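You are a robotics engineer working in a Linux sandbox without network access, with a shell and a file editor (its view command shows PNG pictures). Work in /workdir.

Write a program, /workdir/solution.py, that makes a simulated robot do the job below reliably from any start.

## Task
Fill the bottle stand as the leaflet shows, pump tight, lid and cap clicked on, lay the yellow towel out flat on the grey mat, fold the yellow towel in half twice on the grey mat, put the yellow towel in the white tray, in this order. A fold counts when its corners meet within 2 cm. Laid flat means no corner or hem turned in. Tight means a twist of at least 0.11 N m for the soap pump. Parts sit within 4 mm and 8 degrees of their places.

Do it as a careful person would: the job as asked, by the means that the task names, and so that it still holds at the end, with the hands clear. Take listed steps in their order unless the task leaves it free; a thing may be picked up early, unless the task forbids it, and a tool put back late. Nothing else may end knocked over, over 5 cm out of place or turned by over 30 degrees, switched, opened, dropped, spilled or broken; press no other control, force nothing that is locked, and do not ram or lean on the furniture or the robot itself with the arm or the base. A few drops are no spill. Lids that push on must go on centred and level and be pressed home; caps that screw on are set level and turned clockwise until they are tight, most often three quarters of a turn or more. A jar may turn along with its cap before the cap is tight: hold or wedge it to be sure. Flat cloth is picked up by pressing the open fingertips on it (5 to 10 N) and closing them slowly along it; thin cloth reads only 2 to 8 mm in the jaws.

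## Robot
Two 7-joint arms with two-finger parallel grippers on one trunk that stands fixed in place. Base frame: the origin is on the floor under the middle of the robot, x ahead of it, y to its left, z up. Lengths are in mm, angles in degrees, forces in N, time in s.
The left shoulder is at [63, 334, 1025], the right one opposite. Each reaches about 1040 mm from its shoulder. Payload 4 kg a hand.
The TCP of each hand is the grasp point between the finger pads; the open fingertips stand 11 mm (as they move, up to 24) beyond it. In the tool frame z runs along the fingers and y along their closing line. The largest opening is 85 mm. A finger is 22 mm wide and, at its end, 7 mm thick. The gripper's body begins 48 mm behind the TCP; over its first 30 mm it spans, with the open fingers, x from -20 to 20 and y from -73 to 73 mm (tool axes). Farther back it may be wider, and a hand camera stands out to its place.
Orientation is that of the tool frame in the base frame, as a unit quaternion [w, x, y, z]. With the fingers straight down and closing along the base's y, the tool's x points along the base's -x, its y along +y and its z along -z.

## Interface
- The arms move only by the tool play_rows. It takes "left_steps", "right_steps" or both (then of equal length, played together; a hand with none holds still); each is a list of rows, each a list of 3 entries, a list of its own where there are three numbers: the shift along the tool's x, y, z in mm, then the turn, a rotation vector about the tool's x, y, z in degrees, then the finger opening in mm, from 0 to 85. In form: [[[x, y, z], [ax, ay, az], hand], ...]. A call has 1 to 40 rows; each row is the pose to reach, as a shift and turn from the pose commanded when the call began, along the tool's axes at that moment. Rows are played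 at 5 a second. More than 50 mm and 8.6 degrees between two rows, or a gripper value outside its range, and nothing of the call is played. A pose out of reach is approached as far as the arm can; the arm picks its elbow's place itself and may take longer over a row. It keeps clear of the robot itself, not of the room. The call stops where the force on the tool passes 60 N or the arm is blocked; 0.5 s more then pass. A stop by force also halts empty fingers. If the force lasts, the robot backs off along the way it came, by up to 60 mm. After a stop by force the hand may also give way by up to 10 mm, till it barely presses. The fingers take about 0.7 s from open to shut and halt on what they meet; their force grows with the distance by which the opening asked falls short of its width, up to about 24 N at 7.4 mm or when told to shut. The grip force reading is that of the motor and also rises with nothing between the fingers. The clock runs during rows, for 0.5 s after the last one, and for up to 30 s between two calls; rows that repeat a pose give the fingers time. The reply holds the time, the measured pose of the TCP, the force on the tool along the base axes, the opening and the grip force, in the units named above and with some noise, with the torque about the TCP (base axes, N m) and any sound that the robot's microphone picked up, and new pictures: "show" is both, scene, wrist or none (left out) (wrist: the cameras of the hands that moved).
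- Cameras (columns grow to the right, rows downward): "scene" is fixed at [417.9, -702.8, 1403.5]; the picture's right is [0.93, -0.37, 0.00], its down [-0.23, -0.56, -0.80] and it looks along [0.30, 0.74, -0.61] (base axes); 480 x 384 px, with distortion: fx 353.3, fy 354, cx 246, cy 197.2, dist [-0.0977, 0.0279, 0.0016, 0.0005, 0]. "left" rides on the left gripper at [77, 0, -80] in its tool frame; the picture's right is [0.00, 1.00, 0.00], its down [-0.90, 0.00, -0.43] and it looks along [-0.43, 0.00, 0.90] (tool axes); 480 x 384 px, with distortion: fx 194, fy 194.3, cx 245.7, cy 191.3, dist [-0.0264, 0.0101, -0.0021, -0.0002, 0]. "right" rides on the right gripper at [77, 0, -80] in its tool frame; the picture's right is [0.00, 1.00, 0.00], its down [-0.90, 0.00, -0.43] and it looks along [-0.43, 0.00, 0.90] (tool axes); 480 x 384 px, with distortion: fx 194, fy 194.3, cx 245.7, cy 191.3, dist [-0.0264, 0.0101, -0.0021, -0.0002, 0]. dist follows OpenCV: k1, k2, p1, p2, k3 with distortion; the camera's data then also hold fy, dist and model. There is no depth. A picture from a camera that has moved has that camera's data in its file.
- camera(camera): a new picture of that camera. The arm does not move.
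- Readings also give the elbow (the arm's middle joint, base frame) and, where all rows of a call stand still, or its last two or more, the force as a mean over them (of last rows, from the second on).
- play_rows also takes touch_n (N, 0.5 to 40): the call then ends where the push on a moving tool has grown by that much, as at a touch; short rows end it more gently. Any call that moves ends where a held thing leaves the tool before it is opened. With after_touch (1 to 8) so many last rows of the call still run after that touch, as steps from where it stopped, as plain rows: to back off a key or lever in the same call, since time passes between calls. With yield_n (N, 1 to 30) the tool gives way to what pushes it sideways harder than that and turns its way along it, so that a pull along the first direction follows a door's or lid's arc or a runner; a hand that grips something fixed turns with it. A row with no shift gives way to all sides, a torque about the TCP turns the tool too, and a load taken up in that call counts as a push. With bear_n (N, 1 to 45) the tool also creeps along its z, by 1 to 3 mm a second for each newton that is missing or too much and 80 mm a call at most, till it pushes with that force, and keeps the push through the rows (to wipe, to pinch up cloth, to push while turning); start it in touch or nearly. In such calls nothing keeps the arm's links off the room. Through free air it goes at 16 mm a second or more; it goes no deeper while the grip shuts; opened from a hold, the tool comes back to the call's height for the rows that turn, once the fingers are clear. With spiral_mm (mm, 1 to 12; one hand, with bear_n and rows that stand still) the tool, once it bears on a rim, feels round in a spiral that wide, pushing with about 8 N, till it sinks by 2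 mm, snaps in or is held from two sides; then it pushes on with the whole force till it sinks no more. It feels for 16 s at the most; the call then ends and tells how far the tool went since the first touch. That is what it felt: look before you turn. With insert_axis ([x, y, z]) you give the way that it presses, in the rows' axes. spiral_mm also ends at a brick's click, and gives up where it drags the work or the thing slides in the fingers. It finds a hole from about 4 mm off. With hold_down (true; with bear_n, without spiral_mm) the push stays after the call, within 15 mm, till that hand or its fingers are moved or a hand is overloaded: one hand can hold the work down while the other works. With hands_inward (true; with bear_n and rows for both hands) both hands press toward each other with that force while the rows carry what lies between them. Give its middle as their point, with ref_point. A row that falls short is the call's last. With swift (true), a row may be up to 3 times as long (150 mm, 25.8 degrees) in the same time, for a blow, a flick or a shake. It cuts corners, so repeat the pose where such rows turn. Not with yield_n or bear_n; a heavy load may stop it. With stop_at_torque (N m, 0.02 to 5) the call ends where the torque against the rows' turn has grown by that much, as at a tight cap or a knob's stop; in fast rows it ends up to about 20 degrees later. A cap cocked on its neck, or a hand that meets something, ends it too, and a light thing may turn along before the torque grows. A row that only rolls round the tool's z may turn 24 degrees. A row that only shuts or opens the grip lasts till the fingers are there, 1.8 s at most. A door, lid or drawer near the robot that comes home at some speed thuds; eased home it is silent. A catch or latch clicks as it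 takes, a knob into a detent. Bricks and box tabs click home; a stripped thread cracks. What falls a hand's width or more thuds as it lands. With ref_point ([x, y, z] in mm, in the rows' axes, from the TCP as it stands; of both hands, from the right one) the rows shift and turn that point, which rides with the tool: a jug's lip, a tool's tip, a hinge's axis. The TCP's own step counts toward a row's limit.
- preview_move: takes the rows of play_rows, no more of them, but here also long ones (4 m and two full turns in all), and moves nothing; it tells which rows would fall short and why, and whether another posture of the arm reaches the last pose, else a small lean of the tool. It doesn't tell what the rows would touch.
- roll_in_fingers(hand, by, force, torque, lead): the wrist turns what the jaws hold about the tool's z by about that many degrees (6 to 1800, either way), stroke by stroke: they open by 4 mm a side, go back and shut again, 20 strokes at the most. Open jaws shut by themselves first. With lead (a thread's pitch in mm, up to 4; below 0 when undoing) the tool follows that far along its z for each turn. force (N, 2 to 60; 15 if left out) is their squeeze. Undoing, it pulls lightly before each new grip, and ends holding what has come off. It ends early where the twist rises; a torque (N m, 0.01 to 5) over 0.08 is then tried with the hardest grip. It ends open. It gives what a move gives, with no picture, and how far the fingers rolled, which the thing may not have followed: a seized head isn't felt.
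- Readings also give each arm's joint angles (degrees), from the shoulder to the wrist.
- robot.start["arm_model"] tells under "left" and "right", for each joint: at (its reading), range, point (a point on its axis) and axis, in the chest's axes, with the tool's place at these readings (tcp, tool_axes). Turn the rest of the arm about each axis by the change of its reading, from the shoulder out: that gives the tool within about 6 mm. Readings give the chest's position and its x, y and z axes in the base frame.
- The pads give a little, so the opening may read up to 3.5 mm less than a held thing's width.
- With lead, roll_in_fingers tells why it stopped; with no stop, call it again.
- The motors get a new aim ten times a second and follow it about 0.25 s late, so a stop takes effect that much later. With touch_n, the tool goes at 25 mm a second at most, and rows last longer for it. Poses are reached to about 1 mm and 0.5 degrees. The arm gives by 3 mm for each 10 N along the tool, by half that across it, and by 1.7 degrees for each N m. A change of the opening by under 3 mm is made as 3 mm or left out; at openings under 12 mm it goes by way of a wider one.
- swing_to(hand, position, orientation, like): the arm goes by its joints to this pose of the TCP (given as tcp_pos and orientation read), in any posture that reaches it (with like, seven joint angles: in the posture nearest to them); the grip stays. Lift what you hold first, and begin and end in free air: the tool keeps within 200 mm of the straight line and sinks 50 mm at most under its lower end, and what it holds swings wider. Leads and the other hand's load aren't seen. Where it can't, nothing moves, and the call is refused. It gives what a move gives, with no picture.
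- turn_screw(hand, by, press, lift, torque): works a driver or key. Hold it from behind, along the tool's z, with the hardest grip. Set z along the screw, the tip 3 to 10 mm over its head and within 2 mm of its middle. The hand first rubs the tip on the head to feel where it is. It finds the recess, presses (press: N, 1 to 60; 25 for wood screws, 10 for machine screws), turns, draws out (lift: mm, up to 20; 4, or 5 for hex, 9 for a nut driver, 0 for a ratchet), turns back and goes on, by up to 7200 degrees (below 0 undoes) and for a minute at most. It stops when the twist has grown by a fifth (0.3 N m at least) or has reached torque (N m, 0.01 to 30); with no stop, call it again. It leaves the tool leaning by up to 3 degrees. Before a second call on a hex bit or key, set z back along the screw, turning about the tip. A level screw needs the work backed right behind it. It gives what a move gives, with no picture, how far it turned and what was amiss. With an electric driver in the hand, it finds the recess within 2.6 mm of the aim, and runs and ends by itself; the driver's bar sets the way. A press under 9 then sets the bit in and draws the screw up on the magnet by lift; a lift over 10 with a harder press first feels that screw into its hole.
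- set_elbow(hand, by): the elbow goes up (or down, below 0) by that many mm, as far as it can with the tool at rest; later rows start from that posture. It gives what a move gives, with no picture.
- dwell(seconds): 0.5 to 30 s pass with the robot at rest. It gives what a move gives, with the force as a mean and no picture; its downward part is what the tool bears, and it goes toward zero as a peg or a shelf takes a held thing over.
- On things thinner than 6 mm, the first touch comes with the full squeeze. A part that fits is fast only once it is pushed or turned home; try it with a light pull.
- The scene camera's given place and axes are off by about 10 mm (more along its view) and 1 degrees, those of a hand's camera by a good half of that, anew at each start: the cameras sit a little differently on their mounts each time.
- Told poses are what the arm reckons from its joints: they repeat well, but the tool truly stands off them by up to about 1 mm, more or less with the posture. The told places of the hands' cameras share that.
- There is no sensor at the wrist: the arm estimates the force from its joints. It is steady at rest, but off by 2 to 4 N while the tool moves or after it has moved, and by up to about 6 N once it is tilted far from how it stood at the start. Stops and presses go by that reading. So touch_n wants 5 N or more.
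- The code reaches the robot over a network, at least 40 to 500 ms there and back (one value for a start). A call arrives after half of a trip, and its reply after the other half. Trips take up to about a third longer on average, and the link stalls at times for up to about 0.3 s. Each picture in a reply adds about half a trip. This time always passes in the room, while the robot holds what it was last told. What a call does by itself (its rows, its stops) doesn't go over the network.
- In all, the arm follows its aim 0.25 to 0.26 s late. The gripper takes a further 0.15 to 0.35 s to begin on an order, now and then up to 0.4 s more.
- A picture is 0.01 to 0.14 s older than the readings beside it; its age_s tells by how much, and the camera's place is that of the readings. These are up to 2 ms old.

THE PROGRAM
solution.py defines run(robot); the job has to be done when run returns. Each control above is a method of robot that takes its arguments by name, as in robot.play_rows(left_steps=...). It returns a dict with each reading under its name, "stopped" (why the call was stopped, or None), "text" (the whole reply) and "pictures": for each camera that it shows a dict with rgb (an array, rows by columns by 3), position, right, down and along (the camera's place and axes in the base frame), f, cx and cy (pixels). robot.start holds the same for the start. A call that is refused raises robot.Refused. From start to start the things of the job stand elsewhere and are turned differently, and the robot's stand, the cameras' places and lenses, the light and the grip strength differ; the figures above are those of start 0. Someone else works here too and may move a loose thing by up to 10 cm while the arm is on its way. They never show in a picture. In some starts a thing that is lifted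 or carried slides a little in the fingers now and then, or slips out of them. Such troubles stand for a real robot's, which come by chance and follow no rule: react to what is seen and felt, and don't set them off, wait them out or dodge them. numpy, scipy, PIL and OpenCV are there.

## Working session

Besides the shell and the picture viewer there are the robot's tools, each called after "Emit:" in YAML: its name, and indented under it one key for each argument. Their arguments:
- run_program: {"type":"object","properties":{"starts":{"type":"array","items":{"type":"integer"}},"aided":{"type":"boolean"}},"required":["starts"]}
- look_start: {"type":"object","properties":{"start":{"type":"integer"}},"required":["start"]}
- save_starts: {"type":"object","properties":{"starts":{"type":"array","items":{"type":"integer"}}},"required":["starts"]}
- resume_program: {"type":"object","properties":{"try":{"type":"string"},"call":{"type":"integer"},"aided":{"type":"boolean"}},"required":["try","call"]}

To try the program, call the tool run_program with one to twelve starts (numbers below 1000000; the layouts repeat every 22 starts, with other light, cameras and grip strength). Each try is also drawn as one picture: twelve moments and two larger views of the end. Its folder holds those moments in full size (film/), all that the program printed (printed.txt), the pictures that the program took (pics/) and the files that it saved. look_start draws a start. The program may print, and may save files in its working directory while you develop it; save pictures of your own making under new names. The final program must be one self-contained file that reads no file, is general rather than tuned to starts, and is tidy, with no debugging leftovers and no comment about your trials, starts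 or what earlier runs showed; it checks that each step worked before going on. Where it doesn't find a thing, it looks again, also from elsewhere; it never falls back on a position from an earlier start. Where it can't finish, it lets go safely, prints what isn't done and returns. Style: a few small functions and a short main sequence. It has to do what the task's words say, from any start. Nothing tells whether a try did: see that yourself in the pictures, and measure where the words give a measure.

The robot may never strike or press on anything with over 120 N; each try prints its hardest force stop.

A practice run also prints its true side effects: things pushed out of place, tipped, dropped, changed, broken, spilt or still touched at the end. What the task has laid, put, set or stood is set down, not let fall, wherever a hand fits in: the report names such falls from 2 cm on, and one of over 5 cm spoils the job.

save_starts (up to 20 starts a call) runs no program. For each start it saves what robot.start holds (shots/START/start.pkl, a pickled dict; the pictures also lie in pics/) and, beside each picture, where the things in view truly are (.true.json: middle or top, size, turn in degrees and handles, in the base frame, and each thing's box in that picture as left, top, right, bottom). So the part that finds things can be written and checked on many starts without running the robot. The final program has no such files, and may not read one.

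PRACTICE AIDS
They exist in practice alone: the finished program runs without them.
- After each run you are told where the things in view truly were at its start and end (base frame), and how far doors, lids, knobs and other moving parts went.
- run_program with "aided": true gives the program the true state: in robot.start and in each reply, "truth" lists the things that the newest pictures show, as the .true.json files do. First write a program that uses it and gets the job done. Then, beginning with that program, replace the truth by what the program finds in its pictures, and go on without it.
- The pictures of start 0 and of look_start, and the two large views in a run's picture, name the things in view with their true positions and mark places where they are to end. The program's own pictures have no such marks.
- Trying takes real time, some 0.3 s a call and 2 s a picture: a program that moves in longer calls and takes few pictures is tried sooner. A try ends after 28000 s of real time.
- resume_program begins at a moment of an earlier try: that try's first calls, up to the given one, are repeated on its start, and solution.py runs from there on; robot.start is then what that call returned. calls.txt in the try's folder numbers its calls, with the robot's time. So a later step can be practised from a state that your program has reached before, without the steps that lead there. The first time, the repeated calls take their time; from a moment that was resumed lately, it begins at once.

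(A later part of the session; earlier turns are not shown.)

Emit:
run_program:
  starts: [3,10,13,18,21,5,8,16,25,32,35,54]
  aided: true

```text
start 3: the program ran to its end; ended at 485 s after 216 calls; force stops 0; side effects: none; picture: runs/034_start3/film.png
truly, at the start (base frame, mm): soap bottle middle [681.0, 643.0, 791.0], turned 97.0 degrees; freshener jar middle [547.0, 464.0, 767.0], turned 97.0 degrees; gargle bottle middle [639.0, 309.0, 784.0], turned -121.0 degrees; soap pump middle [632.0, 415.0, 752.0], turned -64.0 degrees; vented lid middle [557.0, 321.0, 749.0], turned -113.0 degrees; dosing cap middle [671.0, 530.0, 752.0], turned 136.0 degrees; yellow towel middle [937.0, -196.0, 757.0], its own corners [[906.0, -217.0, 743.0], [943.0, -298.0, 744.0], [1008.0, -88.0, 743.0], [791.0, -118.0, 744.0]], 40% lying open; grey mat top [715.0, 90.0, 744.0], turned -90.0 degrees; white tray top [637.0, -268.0, 744.0], turned -94.0 degrees; pump holder middle [658.0, 411.0, 791.0], turned -93.0 degrees; white tray middle [637.0, -268.0, 752.0], turned -94.0 degrees; bottle stand middle [760.0, 413.0, 753.0], turned -90.0 degrees
truly, at the end (base frame, mm): soap bottle middle [681.0, 643.0, 791.0], turned 97.0 degrees; freshener jar middle [547.0, 464.0, 767.0], turned 97.0 degrees; gargle bottle middle [639.0, 309.0, 784.0], turned -121.0 degrees; soap pump middle [632.0, 415.0, 752.0], turned -64.0 degrees; vented lid middle [557.0, 321.0, 749.0], turned -113.0 degrees; dosing cap middle [671.0, 530.0, 752.0], turned 136.0 degrees; yellow towel middle [634.0, -264.0, 759.0], its own corners [[566.0, -203.0, 772.0], [587.0, -200.0, 746.0], [559.0, -192.0, 748.0], [563.0, -189.0, 754.0]], 25% lying open; grey mat top [715.0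, 90.0, 744.0], turned -90.0 degrees; white tray top [637.0, -268.0, 744.0], turned -94.0 degrees; pump holder middle [658.0, 411.0, 791.0], turned -93.0 degrees
Trying again: the corners of the first fold do not meet.

start 10: the program ran to its end; ended at 567 s after 248 calls; force stops 0; side effects: none; picture: runs/034_start10/film.png
truly, at the start (base frame, mm): soap bottle middle [694.0, 632.0, 791.0], turned -168.0 degrees; freshener jar middle [594.0, 623.0, 767.0], turned -23.0 degrees; gargle bottle middle [660.0, 328.0, 784.0], turned -90.0 degrees; soap pump middle [653.0, 480.0, 752.0], turned 164.0 degrees; vented lid middle [560.0, 431.0, 749.0], turned -89.0 degrees; dosing cap middle [572.0, 360.0, 752.0], turned 174.0 degrees; yellow towel middle [917.0, -198.0, 759.0], its own corners [[884.0, -223.0, 743.0], [926.0, -299.0, 743.0], [996.0, -85.0, 745.0], [785.0, -95.0, 749.0]], 37% lying open; grey mat top [715.0, 90.0, 744.0], turned -90.0 degrees; white tray top [645.0, -245.0, 744.0], turned -90.0 degrees; white tray middle [645.0, -245.0, 752.0], turned -90.0 degrees; pump holder middle [652.0, 395.0, 791.0], turned -86.0 degrees
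truly, at the end (base frame, mm): soap bottle middle [694.0, 632.0, 791.0], turned -168.0 degrees; freshener jar middle [594.0, 623.0, 767.0], turned -23.0 degrees; gargle bottle middle [660.0, 328.0, 784.0], turned -90.0 degrees; soap pump middle [653.0, 480.0, 752.0], turned 164.0 degrees; vented lid middle [560.0, 431.0, 749.0], turned -89.0 degrees; dosing cap middle [572.0, 360.0, 752.0], turned 174.0 degrees; yellow towel middle [743.0, 74.0, 747.0], its own corners [[609.0, -86.0, 748.0], [893.0, -74.0, 749.0], [882.0, 235.0, 752.0], [586.0, 226.0, 747.0]], 98% lying open; grey mat top [715.0, 90.0, 744.0], turned -90.0 degrees; white tray top [645.0, -245.0, 744.0], turned -90.0 degrees; white tray middle [645.0, -245.0, 752.0], turned -90.0 degrees; pump holder middle [652.0, 395.0, 791.0], turned -86.0 degrees; bottle stand middle [760.0, 413.0, 753.0], turned -90.0 degrees
Trying again: the corners of the first fold do not meet.
Trying again: the corners of the first fold do not meet.

start 13: the program ran to its end; ended at 386 s after 172 calls; force stops 0; side effects: none; picture: runs/034_start13/film.png
truly, at the start (base frame, mm): soap bottle middle [733.0, 566.0, 791.0], turned 163.0 degrees; freshener jar middle [637.0, 527.0, 767.0], turned -73.0 degrees; gargle bottle middle [529.0, 321.0, 784.0], turned -83.0 degrees; soap pump middle [633.0, 380.0, 752.0], turned 160.0 degrees; vented lid middle [535.0, 403.0, 749.0], turned -63.0 degrees; dosing cap middle [544.0, 491.0, 752.0], turned -68.0 degrees; yellow towel middle [917.0, -174.0, 758.0], its own corners [[895.0, -190.0, 743.0], [928.0, -275.0, 745.0], [980.0, -52.0, 745.0], [783.0, -84.0, 747.0]], 37% lying open; grey mat top [715.0, 90.0, 744.0], turned -90.0 degrees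; white tray top [634.0, -249.0, 744.0], turned -87.0 degrees; white tray middle [634.0, -249.0, 752.0], turned -87.0 degrees; pump holder middle [672.0, 355.0, 791.0], turned -96.0 degrees
truly, at the end (base frame, mm): soap bottle middle [733.0, 566.0, 791.0], turned 163.0 degrees; freshener jar middle [637.0, 527.0, 767.0], turned -73.0 degrees; gargle bottle middle [529.0, 321.0, 784.0], turned -83.0 degrees; soap pump middle [633.0, 380.0, 752.0], turned 160.0 degrees; vented lid middle [535.0, 403.0, 749.0], turned -63.0 degrees; dosing cap middle [544.0, 491.0, 752.0], turned -68.0 degrees; yellow towel middle [628.0, -242.0, 761.0], its own corners [[564.0, -172.0, 749.0], [565.0, -167.0, 755.0], [573.0, -161.0, 757.0], [568.0, -178.0, 769.0]], 24% lying open; grey mat top [715.0, 90.0, 744.0], turned -90.0 degrees; white tray top [634.0, -249.0, 744.0], turned -87.0 degrees; pump holder middle [672.0, 355.0, 791.0], turned -96.0 degrees
Trying again: the corners of the first fold do not meet.

start 18: the program ran to its end; ended at 548 s after 221 calls; force stops 0; side effects: none; picture: runs/034_start18/film.png
truly, at the start (base frame, mm): soap bottle middle [870.0, -208.0, 791.0], turned 21.0 degrees; freshener jar middle [721.0, -88.0, 767.0], turned 125.0 degrees; gargle bottle middle [628.0, -300.0, 784.0], turned -141.0 degrees; soap pump middle [662.0, -124.0, 752.0], turned -132.0 degrees; vented lid middle [548.0, -178.0, 749.0], turned -21.0 degrees; dosing cap middle [583.0, -250.0, 752.0], turned -177.0 degrees; yellow towel middle [468.0, -842.0, 758.0], its own corners [[424.0, -835.0, 743.0], [402.0, -918.0, 743.0], [593.0, -803.0, 743.0], [414.0, -684.0, 749.0]], 41% lying open; grey mat top [499.0, -513.0, 744.0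], turned -135.0 degrees; white tray top [182.0, -719.0, 744.0], turned -138.0 degrees; pump holder middle [679.0, -192.0, 791.0], turned -140.0 degrees; white tray middle [182.0, -719.0, 752.0], turned -138.0 degrees
truly, at the end (base frame, mm): soap bottle middle [870.0, -208.0, 791.0], turned 21.0 degrees; freshener jar middle [721.0, -88.0, 767.0], turned 125.0 degrees; gargle bottle middle [638.0, -270.0, 784.0], turned -143.0 degrees; soap pump middle [662.0, -124.0, 752.0], turned -132.0 degrees; vented lid middle [548.0, -178.0, 749.0], turned -21.0 degrees; dosing cap middle [583.0, -250.0, 752.0], turned -177.0 degrees; yellow towel middle [480.0, -485.0, 747.0], its own corners [[478.0, -270.0, 747.0], [695.0, -473.0, 747.0], [485.0, -699.0, 747.0], [272.0, -503.0, 750.0]], 99% lying open; grey mat top [499.0, -513.0, 744.0], turned -135.0 degrees; white tray top [182.0, -719.0, 744.0], turned -138.0 degrees; white tray middle [182.0, -719.0, 752.0], turned -138.0 degrees
Trying again: the fingers missed a layer of the towel.
Trying again: a move stopped: stopped in row 9 (left hand): the held thing left the tool; the commanded pose is now the measured one.

start 21: the program ran to its end; ended at 534 s after 210 calls; force stops 0; side effects: none; picture: runs/034_start21/film.png
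truly, at the start (base frame, mm): soap bottle middle [703.0, -115.0, 791.0], turned 159.0 degrees; freshener jar middle [627.0, -170.0, 767.0], turned -114.0 degrees; gargle bottle middle [905.0, -186.0, 784.0], turned -131.0 degrees; soap pump middle [739.0, -181.0, 752.0], turned 41.0 degrees; vented lid middle [635.0, -296.0, 749.0], turned -168.0 degrees; dosing cap middle [577.0, -244.0, 752.0], turned 150.0 degrees; yellow towel middle [436.0, -889.0, 759.0], its own corners [[386.0, -865.0, 743.0], [368.0, -952.0, 743.0], [582.0, -913.0, 745.0], [446.0, -743.0, 743.0]], 36% lying open; grey mat top [499.0, -513.0, 744.0], turned -135.0 degrees; white tray top [197.0, -708.0, 744.0], turned -137.0 degrees
truly, at the end (base frame, mm): soap bottle middle [703.0, -115.0, 791.0], turned 159.0 degrees; freshener jar middle [627.0, -170.0, 767.0], turned -114.0 degrees; gargle bottle middle [905.0, -186.0, 784.0], turned -131.0 degrees; soap pump middle [739.0, -181.0, 752.0], turned 41.0 degrees; vented lid middle [635.0, -296.0, 749.0], turned -168.0 degrees; dosing cap middle [572.0, -240.0, 752.0], turned 150.0 degrees; yellow towel middle [451.0, -512.0, 749.0], its own corners [[306.0, -464.0, 747.0], [494.0, -688.0, 747.0], [659.0, -504.0, 747.0], [438.0, -302.0, 747.0]], 85% lying open; grey mat top [499.0, -513.0, 744.0], turned -135.0 degrees; white tray top [197.0, -708.0, 744.0], turned -137.0 degrees; white tray middle [197.0, -708.0, 752.0], turned -137.0 degrees
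Trying again: the towel's corners do not meet.

start 5: the program ran to its end; ended at 685 s after 295 calls; force stops 0; side effects: none; picture: runs/034_start5/film.png
truly, at the start (base frame, mm): soap bottle middle [637.0, 380.0, 791.0], turned 61.0 degrees; freshener jar middle [591.0, 291.0, 767.0], turned -81.0 degrees; gargle bottle middle [621.0, 130.0, 784.0], turned -76.0 degrees; soap pump middle [508.0, 372.0, 752.0], turned 103.0 degrees; vented lid middle [541.0, 189.0, 749.0], turned -83.0 degrees; dosing cap middle [539.0, 113.0, 752.0], turned -142.0 degrees; yellow towel middle [944.0, -442.0, 759.0], its own corners [[912.0, -443.0, 743.0], [939.0, -536.0, 743.0], [1068.0, -354.0, 744.0], [847.0, -320.0, 744.0]], 39% lying open; grey mat top [715.0, -110.0, 744.0], turned -90.0 degrees; white tray top [626.0, -435.0, 744.0], turned -91.0 degrees; pump holder middle [655.0, 210.0, 791.0], turned -90.0 degrees; white tray middle [626.0, -435.0, 752.0], turned -91.0 degrees; bottle stand middle [760.0, 213.0, 753.0], turned -90.0 degrees
truly, at the end (base frame, mm): soap bottle middle [637.0, 380.0, 791.0], turned 61.0 degrees; freshener jar middle [591.0, 291.0, 767.0], turned -81.0 degrees; gargle bottle middle [621.0, 130.0, 784.0], turned -76.0 degrees; vented lid middle [541.0, 189.0, 749.0], turned -83.0 degrees; dosing cap middle [539.0, 113.0, 752.0], turned -142.0 degrees; yellow towel middle [726.0, -97.0, 754.0], its own corners [[785.0, -186.0, 752.0], [838.0, -255.0, 747.0], [679.0, -95.0, 747.0], [566.0, 3.0, 749.0]], 52% lying open; grey mat top [715.0, -110.0, 744.0], turned -90.0 degrees; white tray top [626.0, -435.0, 744.0], turned -91.0 degrees; white tray middle [626.0, -435.0, 752.0], turned -91.0 degrees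; pump holder middle [655.0, 210.0, 791.0], turned -90.0 degrees
Trying again: the corners of the first fold do not meet.
Trying again: the fingers missed the towel.
Trying again: the fingers missed the towel.

start 8: the program ran to its end; ended at 448 s after 177 calls; force stops 0; side effects: none; picture: runs/034_start8/film.png
truly, at the start (base frame, mm): soap bottle middle [655.0, 498.0, 791.0], turned -90.0 degrees; freshener jar middle [569.0, 585.0, 767.0], turned -96.0 degrees; gargle bottle middle [630.0, 341.0, 784.0], turned -102.0 degrees; soap pump middle [487.0, 556.0, 752.0], turned 155.0 degrees; vented lid middle [567.0, 498.0, 749.0], turned -141.0 degrees; dosing cap middle [536.0, 361.0, 752.0], turned -123.0 degrees; yellow towel middle [943.0, -196.0, 760.0], its own corners [[909.0, -218.0, 743.0], [985.0, -288.0, 743.0], [978.0, -51.0, 744.0], [808.0, -168.0, 743.0]], 35% lying open; grey mat top [715.0, 90.0, 744.0], turned -90.0 degrees; white tray top [637.0, -283.0, 744.0], turned -88.0 degrees; white tray middle [637.0, -283.0, 752.0], turned -88.0 degrees
truly, at the end (base frame, mm): soap bottle middle [655.0, 498.0, 791.0], turned -90.0 degrees; freshener jar middle [569.0, 585.0, 767.0], turned -96.0 degrees; gargle bottle middle [630.0, 341.0, 784.0], turned -102.0 degrees; soap pump middle [487.0, 556.0, 752.0], turned 155.0 degrees; vented lid middle [567.0, 498.0, 749.0], turned -141.0 degrees; dosing cap middle [536.0, 361.0, 752.0], turned -123.0 degrees; yellow towel middle [634.0, -288.0, 760.0], its own corners [[556.0, -238.0, 768.0], [554.0, -227.0, 762.0], [550.0, -231.0, 747.0], [596.0, -223.0, 747.0]], 24% lying open; grey mat top [715.0, 90.0, 744.0], turned -90.0 degrees; white tray top [637.0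, -283.0, 744.0], turned -88.0 degrees; pump holder middle [655.0, 410.0, 791.0], turned -90.0 degrees
Trying again: a move stopped: stopped in row 12 (left hand): the arm was blocked; the commanded pose is now the measured one.

start 16: the program ran to its end; ended at 698 s after 294 calls; force stops 0; side effects: none; picture: runs/034_start16/film.png
truly, at the start (base frame, mm): soap bottle middle [646.0, 610.0, 791.0], turned -53.0 degrees; freshener jar middle [560.0, 464.0, 767.0], turned -85.0 degrees; gargle bottle middle [682.0, 491.0, 784.0], turned -82.0 degrees; soap pump middle [649.0, 333.0, 759.0], turned 47.0 degrees; vented lid middle [544.0, 585.0, 749.0], turned -47.0 degrees; dosing cap middle [534.0, 382.0, 752.0], turned -116.0 degrees; yellow towel middle [901.0, -219.0, 758.0], its own corners [[878.0, -246.0, 743.0], [927.0, -320.0, 744.0], [959.0, -92.0, 745.0], [749.0, -146.0, 744.0]], 36% lying open; grey mat top [715.0, 90.0, 744.0], turned -90.0 degrees; white tray top [625.0, -278.0, 744.0], turned -89.0 degrees; pump holder middle [655.0, 410.0, 791.0], turned -90.0 degrees; bottle stand middle [760.0, 413.0, 753.0], turned -90.0 degrees; white tray middle [625.0, -278.0, 752.0], turned -89.0 degrees
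truly, at the end (base frame, mm): soap bottle middle [646.0, 610.0, 791.0], turned -53.0 degrees; freshener jar middle [560.0, 464.0, 767.0], turned -85.0 degrees; gargle bottle middle [682.0, 491.0, 784.0], turned -82.0 degrees; soap pump middle [649.0, 333.0, 759.0], turned 47.0 degrees; vented lid middle [544.0, 585.0, 749.0], turned -47.0 degrees; dosing cap middle [534.0, 382.0, 752.0], turned -116.0 degrees; yellow towel middle [641.0, 64.0, 751.0], its own corners [[770.0, -94.0, 748.0], [578.0, -69.0, 752.0], [523.0, 218.0, 747.0], [770.0, 219.0, 752.0]], 81% lying open; grey mat top [715.0, 90.0, 744.0], turned -90.0 degrees; white tray top [625.0, -278.0, 744.0], turned -89.0 degrees; pump holder middle [655.0, 410.0, 791.0], turned -90.0 degrees; white tray middle [625.0, -278.0, 752.0], turned -89.0 degrees; bottle stand middle [760.0, 413.0, 753.0], turned -90.0 degrees
Trying again: the corners of the first fold do not meet.
Trying again: the corners of the first fold do not meet.
Trying again: the towel's corners do not meet.

start 25: the program ran to its end; ended at 674 s after 295 calls; force stops 0; side effects: none; picture: runs/034_start25/film.png
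truly, at the start (base frame, mm): soap bottle middle [681.0, 643.0, 791.0], turned 97.0 degrees; freshener jar middle [547.0, 464.0, 767.0], turned 97.0 degrees; gargle bottle middle [639.0, 309.0, 784.0], turned -121.0 degrees; soap pump middle [632.0, 415.0, 752.0], turned -64.0 degrees; vented lid middle [557.0, 321.0, 749.0], turned -113.0 degrees; dosing cap middle [671.0, 530.0, 752.0], turned 136.0 degrees; yellow towel middle [937.0, -196.0, 757.0], its own corners [[906.0, -217.0, 743.0], [943.0, -298.0, 744.0], [1008.0, -88.0, 743.0], [791.0, -118.0, 744.0]], 40% lying open; grey mat top [715.0, 90.0, 744.0], turned -90.0 degrees; white tray top [637.0, -268.0, 744.0], turned -94.0 degrees; white tray middle [637.0, -268.0, 752.0], turned -94.0 degrees; pump holder middle [658.0, 411.0, 791.0], turned -93.0 degrees; bottle stand middle [760.0, 413.0, 753.0], turned -90.0 degrees
truly, at the end (base frame, mm): soap bottle middle [681.0, 643.0, 791.0], turned 97.0 degrees; freshener jar middle [547.0, 464.0, 767.0], turned 97.0 degrees; gargle bottle middle [639.0, 309.0, 784.0], turned -121.0 degrees; soap pump middle [632.0, 415.0, 752.0], turned -64.0 degrees; vented lid middle [557.0, 321.0, 749.0], turned -113.0 degrees; dosing cap middle [671.0, 530.0, 752.0], turned 136.0 degrees; yellow towel middle [692.0, 43.0, 750.0], its own corners [[601.0, 24.0, 747.0], [535.0, 180.0, 752.0], [822.0, 198.0, 747.0], [829.0, -67.0, 747.0]], 82% lying open; grey mat top [715.0, 90.0, 744.0], turned -90.0 degrees; white tray top [637.0, -268.0, 744.0], turned -94.0 degrees; pump holder middle [658.0, 411.0, 791.0], turned -93.0 degrees; white tray middle [637.0, -268.0, 752.0], turned -94.0 degrees; bottle stand middle [760.0, 413.0, 753.0], turned -90.0 degrees
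Trying again: the corners of the first fold do not meet.
Trying again: the corners of the first fold do not meet.
Trying again: the corners of the first fold do not meet.

start 32: the program ran to its end; ended at 690 s after 303 calls; force stops 0; side effects: none; picture: runs/034_start32/film.png
truly, at the start (base frame, mm): soap bottle middle [694.0, 632.0, 791.0], turned -168.0 degrees; freshener jar middle [594.0, 623.0, 767.0], turned -23.0 degrees; gargle bottle middle [660.0, 328.0, 784.0], turned -90.0 degrees; soap pump middle [653.0, 480.0, 752.0], turned 164.0 degrees; vented lid middle [560.0, 431.0, 749.0], turned -89.0 degrees; dosing cap middle [572.0, 360.0, 752.0], turned 174.0 degrees; yellow towel middle [917.0, -198.0, 759.0], its own corners [[884.0, -223.0, 743.0], [926.0, -299.0, 743.0], [996.0, -85.0, 745.0], [785.0, -95.0, 749.0]], 37% lying open; grey mat top [715.0, 90.0, 744.0], turned -90.0 degrees; white tray top [645.0, -245.0, 744.0], turned -90.0 degrees; white tray middle [645.0, -245.0, 752.0], turned -90.0 degrees; pump holder middle [652.0, 395.0, 791.0], turned -86.0 degrees; bottle stand middle [760.0, 413.0, 753.0], turned -90.0 degrees
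truly, at the end (base frame, mm): soap bottle middle [694.0, 632.0, 791.0], turned -168.0 degrees; freshener jar middle [594.0, 623.0, 767.0], turned -23.0 degrees; gargle bottle middle [660.0, 328.0, 784.0], turned -90.0 degrees; soap pump middle [653.0, 480.0, 752.0], turned 164.0 degrees; vented lid middle [560.0, 431.0, 749.0], turned -89.0 degrees; dosing cap middle [572.0, 360.0, 752.0], turned 174.0 degrees; yellow towel middle [801.0, 74.0, 752.0], its own corners [[708.0, -47.0, 750.0], [749.0, -100.0, 751.0], [719.0, 208.0, 747.0], [752.0, 246.0, 747.0]], 52% lying open; grey mat top [715.0, 90.0, 744.0], turned -90.0 degrees; white tray top [645.0, -245.0, 744.0], turned -90.0 degrees; white tray middle [645.0, -245.0, 752.0], turned -90.0 degrees; pump holder middle [652.0, 395.0, 791.0], turned -86.0 degrees; bottle stand middle [760.0, 413.0, 753.0], turned -90.0 degrees
Trying again: the corners of the first fold do not meet.
Trying again: the towel's corners do not meet.

start 35: the program ran to its end; ended at 633 s after 277 calls; force stops 0; side effects: none; picture: runs/034_start35/film.png
truly, at the start (base frame, mm): soap bottle middle [732.0, 566.0, 791.0], turned 163.0 degrees; freshener jar middle [636.0, 527.0, 767.0], turned -73.0 degrees; gargle bottle middle [529.0, 321.0, 784.0], turned -83.0 degrees; soap pump middle [633.0, 380.0, 752.0], turned 160.0 degrees; vented lid middle [535.0, 403.0, 749.0], turned -63.0 degrees; dosing cap middle [544.0, 491.0, 752.0], turned -68.0 degrees; yellow towel middle [917.0, -173.0, 758.0], its own corners [[895.0, -190.0, 743.0], [928.0, -275.0, 745.0], [980.0, -51.0, 745.0], [783.0, -84.0, 747.0]], 37% lying open; grey mat top [715.0, 90.0, 744.0], turned -90.0 degrees; white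 tray top [634.0, -249.0, 744.0], turned -87.0 degrees; pump holder middle [672.0, 355.0, 791.0], turned -96.0 degrees; white tray middle [634.0, -249.0, 752.0], turned -87.0 degrees
truly, at the end (base frame, mm): soap bottle middle [732.0, 566.0, 791.0], turned 163.0 degrees; freshener jar middle [636.0, 527.0, 767.0], turned -73.0 degrees; gargle bottle middle [529.0, 321.0, 784.0], turned -83.0 degrees; soap pump middle [633.0, 380.0, 752.0], turned 160.0 degrees; vented lid middle [535.0, 403.0, 749.0], turned -63.0 degrees; dosing cap middle [544.0, 491.0, 752.0], turned -68.0 degrees; yellow towel middle [651.0, 86.0, 751.0], its own corners [[663.0, 288.0, 747.0], [841.0, 51.0, 753.0], [567.0, -92.0, 747.0], [519.0, 74.0, 750.0]], 75% lying open; grey mat top [715.0, 90.0, 744.0], turned -90.0 degrees; white tray top [634.0, -249.0, 744.0], turned -87.0 degrees; pump holder middle [672.0, 355.0, 791.0], turned -96.0 degrees; white tray middle [634.0, -249.0, 752.0], turned -87.0 degrees; bottle stand middle [760.0, 413.0, 753.0], turned -90.0 degrees
Trying again: the corners of the first fold do not meet.
Trying again: a move stopped: stopped in row 14 (right hand): the held thing left the tool; the commanded pose is now the measured one.

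start 54: the program ran to its end; ended at 288 s after 121 calls; force stops 0; side effects: none; picture: runs/034_start54/film.png
truly, at the start (base frame, mm): soap bottle middle [695.0, 632.0, 791.0], turned -168.0 degrees; freshener jar middle [594.0, 623.0, 767.0], turned -24.0 degrees; gargle bottle middle [660.0, 328.0, 784.0], turned -90.0 degrees; soap pump middle [653.0, 480.0, 752.0], turned 164.0 degrees; vented lid middle [560.0, 431.0, 749.0], turned -89.0 degrees; dosing cap middle [572.0, 360.0, 752.0], turned 174.0 degrees; yellow towel middle [917.0, -198.0, 759.0], its own corners [[883.0, -223.0, 743.0], [926.0, -299.0, 743.0], [996.0, -85.0, 745.0], [785.0, -95.0, 749.0]], 37% lying open; grey mat top [715.0, 90.0, 744.0], turned -90.0 degrees; white tray top [645.0, -245.0, 744.0], turned -90.0 degrees; white tray middle [645.0, -245.0, 752.0], turned -90.0 degrees
truly, at the end (base frame, mm): soap bottle middle [695.0, 632.0, 791.0], turned -168.0 degrees; freshener jar middle [594.0, 623.0, 767.0], turned -24.0 degrees; gargle bottle middle [660.0, 328.0, 784.0], turned -90.0 degrees; soap pump middle [653.0, 480.0, 752.0], turned 164.0 degrees; vented lid middle [560.0, 431.0, 749.0], turned -89.0 degrees; dosing cap middle [572.0, 360.0, 752.0], turned 174.0 degrees; yellow towel middle [646.0, -244.0, 756.0], its own corners [[577.0, -169.0, 753.0], [577.0, -172.0, 747.0], [572.0, -181.0, 766.0], [571.0, -169.0, 757.0]], 26% lying open; grey mat top [715.0, 90.0, 744.0], turned -90.0 degrees; white tray top [645.0, -245.0, 744.0], turned -90.0 degrees; pump holder middle [652.0, 395.0, 791.0], turned -86.0 degrees
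```

```bash
cd /workdir; python3 tools/fb.py 034
```

```text
== 3 .41 D.99 .50 
  F1 R #79 t162 w5.9/5.2 h5.9/5.2 aim[-2,4] res[[0,11],[-7,8]] got[[1,10],[-8,8]] fix[-2,8] .51 L.84 L1.02 L1.03 .52 
  F1 R #174 t393 w5.6/5.6 h5.6/5.6 aim[-2,8] res[[9,16],[-4,10]] got[[8,17],[3,10]] fix[-5,10] .27 
  FQ #189 t425 w10.5 S11 seen 15 [[11,0],[11,0],[2,-7]]  .25 
  FS #199 t450 w10.5 S13 seen None [[11,0],[13,-1],[6,-10]]  .21 
  FT #214 t481 w14.0 S29 seen 13 [[7,28],[10,24],[-4,21]] off[-4,5] DONE 481.4 t=484.7
== 5 .41 D.80 L1.03 .52 
  F1 N #96 t223 w6.8/4.3 h4.3/4.3 aim[-2,4] res[[8,17],[-8,11]] got[[7,16],[-8,13]] fix[-3,7] .53 L.50 L.44 L.44 L.46 L.42 D.31 D!the fingers missed the towel .31 D!the fingers missed the towel .30 D.54 TIME t=684.1
== 8 .37 D.73 L!a move stopped: stopped in row 12 (left .38 L.89 L1.01 .51 
  F1 S #135 t350 w8.4/6.0 h8.8/4.3 aim[-2,4] res[[1,14],[-2,13]] got[[0,16],[-2,14]] fix[-4,5] .26 
  FQ #150 t384 w7.6 S17 seen 17 [[12,-1],[17,-5],[5,-11]]  .25 
  FS #160 t410 w7.6 S18 seen None [[12,-1],[17,-7],[6,-11]]  .18 
  FT #175 t444 w18.1 S47 seen 12 [[-13,45],[-8,41],[-19,38]] off[-2,-6] DONE 444.2 t=448.1
== 10 .38 D1.00 .50 
  F1 S #80 t168 w6.4/4.4 h4.4/4.0 aim[-2,4] res[[-1,11],[-6,8]] got[[0,12],[-8,8]] fix[-5,6] .51 L.43 L.50 L.58 L.99 L1.02 .51 
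  F1 S #216 t492 w6.4/5.9 h6.4/5.9 aim[-2,8] res[[6,12],[-9,9]] got[[7,12],[-8,10]] fix[0,7] .52 L1.01 TIME t=567.0
== 13 .37 D.99 .50 
  F1 N #79 t171 w4.9/4.9 h4.9/4.9 aim[-2,4] res[[-1,8],[2,2]] got[[1,8],[5,4]] fix[-1,7] .51 L1.01 .50 
  F1 N #130 t290 w4.3/4.9 h4.3/4.3 aim[-2,4] res[[-4,9],[4,11]] got[[-2,12],[7,10]] fix[-1,7] .25 
  FQ #145 t324 w7.3 S19 seen 17 [[10,6],[19,1],[7,5]]  .24 
  FS #155 t349 w7.3 S19 seen None [[10,4],[19,-2],[7,1]]  .16 
  FT #170 t382 w19.2 S18 seen 12 [[5,0],[12,-7],[-5,-5]] off[-5,7] DONE 382.0 t=385.7
== 16 .37 D.86 L1.02 .51 
  F1 R #96 t211 w5.9/3.8 h5.9/3.8 aim[-2,4] res[[10,14],[7,8]] got[[10,13],[6,8]] fix[1,2] .52 L1.01 .50 
  F1 R #145 t328 w3.8/2.8 h3.8/2.4 aim[-5,4] res[[-15,9],[-4,-6]] got[[-14,12],[-7,-5]] fix[0,1] .51 L.87 L1.02 .52 
  F1 R #217 t500 w3.8/4.5 h3.8/3.8 aim[0,7] res[[6,2],[31,-2]] got[[2,16],[1,14]] fix[0,-24] .25 
  FQ #232 t533 w8.0 S33 seen 25 [[-2,31],[4,33],[-14,24]]  .26 U.27 D.52 L.53 L.84 TIME t=697.3
== 18 .43 D.98 !the fingers missed a layer of the towel .99 L!a move stopped: stopped in row 9 (left h .60 D.39 D.48 D.25 D.42 D.30 D.44 D.42 D.55 L.95 L1.00 L1.02 TIME t=548.1
== 21 .38 D.80 L1.00 L1.02 L1.03 .55 
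  F1 R #114 t278 w5.1/3.9 h5.1/3.9 aim[-2,4] res[[57,37],[11,33]] got[[8,14],[1,11]] fix[-46,-6] .29 
  FQ #129 t315 w7.0 S52 seen 39 [[33,13],[17,10],[32,-39]]  .30 U.54 L.40 D.48 L.56 L.88 TIME t=533.4
== 25 .41 D.99 .50 
  F1 N #80 t164 w3.9/4.5 h3.9/4.5 aim[-2,4] res[[2,13],[-8,8]] got[[4,12],[-8,7]] fix[-5,7] .52 L1.01 .50 
  F1 N #130 t274 w8.1/3.9 h8.1/2.8 aim[-3,8] res[[-10,12],[-10,4]] got[[-10,14],[-13,3]] fix[0,6] .51 L.90 L1.01 L1.02 .51 
  F1 N #226 t501 w3.9/4.5 h3.9/4.5 aim[1,14] res[[10,16],[-5,10]] got[[9,15],[-5,21]] fix[0,12] .53 L.47 D.49 D.58 L.86 TIME t=673.6
== 32 .37 D1.00 .50 
  F1 S #80 t164 w5.5/6.1 h5.5/4.8 aim[-2,4] res[[19,19],[12,13]] got[[20,20],[11,5]] fix[-22,2] .51 L.93 L1.04 .51 
  F1 S #148 t317 w5.5/4.8 h5.5/4.0 aim[-8,2] res[[0,12],[-4,4]] got[[0,14],[-3,4]] fix[-8,3] .27 
  FQ #163 t351 w7.2 S17 seen 13 [[4,-4],[16,4],[8,5]]  .25 
  FS #173 t376 w7.2 S18 seen None [[5,-4],[18,3],[12,2]]  .20 
  FT #188 t408 w15.2 S16 seen 19 [[-4,-3],[5,6],[-11,10]] off[-1,-7] .21 U.24 D.35 L.38 L.42 L.51 L.55 TIME t=689.4
== 35 .38 D.99 .51 
  F1 R #79 t169 w4.4/7.2 h4.4/6.8 aim[-2,4] res[[38,30],[8,19]] got[[33,27],[5,3]] fix[-32,4] .52 L!a move stopped: stopped in row 14 (right .33 D.28 D.45 D.52 D.48 D.57 D.47 D.53 D.41 D.37 D.37 L.76 TIME t=633.2
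== 54 .37 D1.00 .50 
  F1 N #79 t184 w5.3/5.0 h5.3/5.0 aim[-2,4] res[[8,13],[1,8]] got[[9,11],[3,7]] fix[2,7] .25 
  FQ #94 t221 w9.9 S15 seen 17 [[7,0],[14,6],[4,-2]]  .24 
  FS #104 t248 w9.9 S17 seen None [[8,1],[16,7],[7,-2]]  .20 
  FT #119 t283 w17.2 S13 seen 14 [[3,0],[3,6],[-9,4]] off[0,2] DONE 283.4 t=287.6
```

```bash
cd /workdir; ls; wc -l dev/*.py
```

```text
__pycache__
dev
dev_021
dev_022
dev_025
dev_027
dev_028
dev_029
dev_031
dev_032
pics
runs
shots
solution.py
start0
sur
tools
viz
    31 dev/base0.py
    47 dev/devlog.py
    31 dev/lay_try.py
    30 dev/lib.py
   164 dev/m_geometry.py
    51 dev/m_main.py
   225 dev/m_motion.py
   490 dev/m_stand.py
   118 dev/m_things.py
   683 dev/m_towel.py
   189 dev/m_view.py
   273 dev/old2_motion.py
   190 dev/old2_view.py
   177 dev/old_motion.py
   363 dev/old_towel.py
    23 dev/x1.py
     9 dev/x10.py
    15 dev/x11.py
    17 dev/x12.py
    16 dev/x13.py
    17 dev/x14.py
    17 dev/x15.py
    16 dev/x16.py
    22 dev/x17.py
    16 dev/x18.py
    14 dev/x19.py
    34 dev/x2.py
    16 dev/x20.py
    15 dev/x21.py
     6 dev/x22.py
    62 dev/x3.py
    63 dev/x4.py
    78 dev/x5.py
    80 dev/x6.py
    34 dev/x7.py
    30 dev/x8.py
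    40 dev/x9.py
    77 dev/xc.py
    52 dev/xt.py
  3831 total
```

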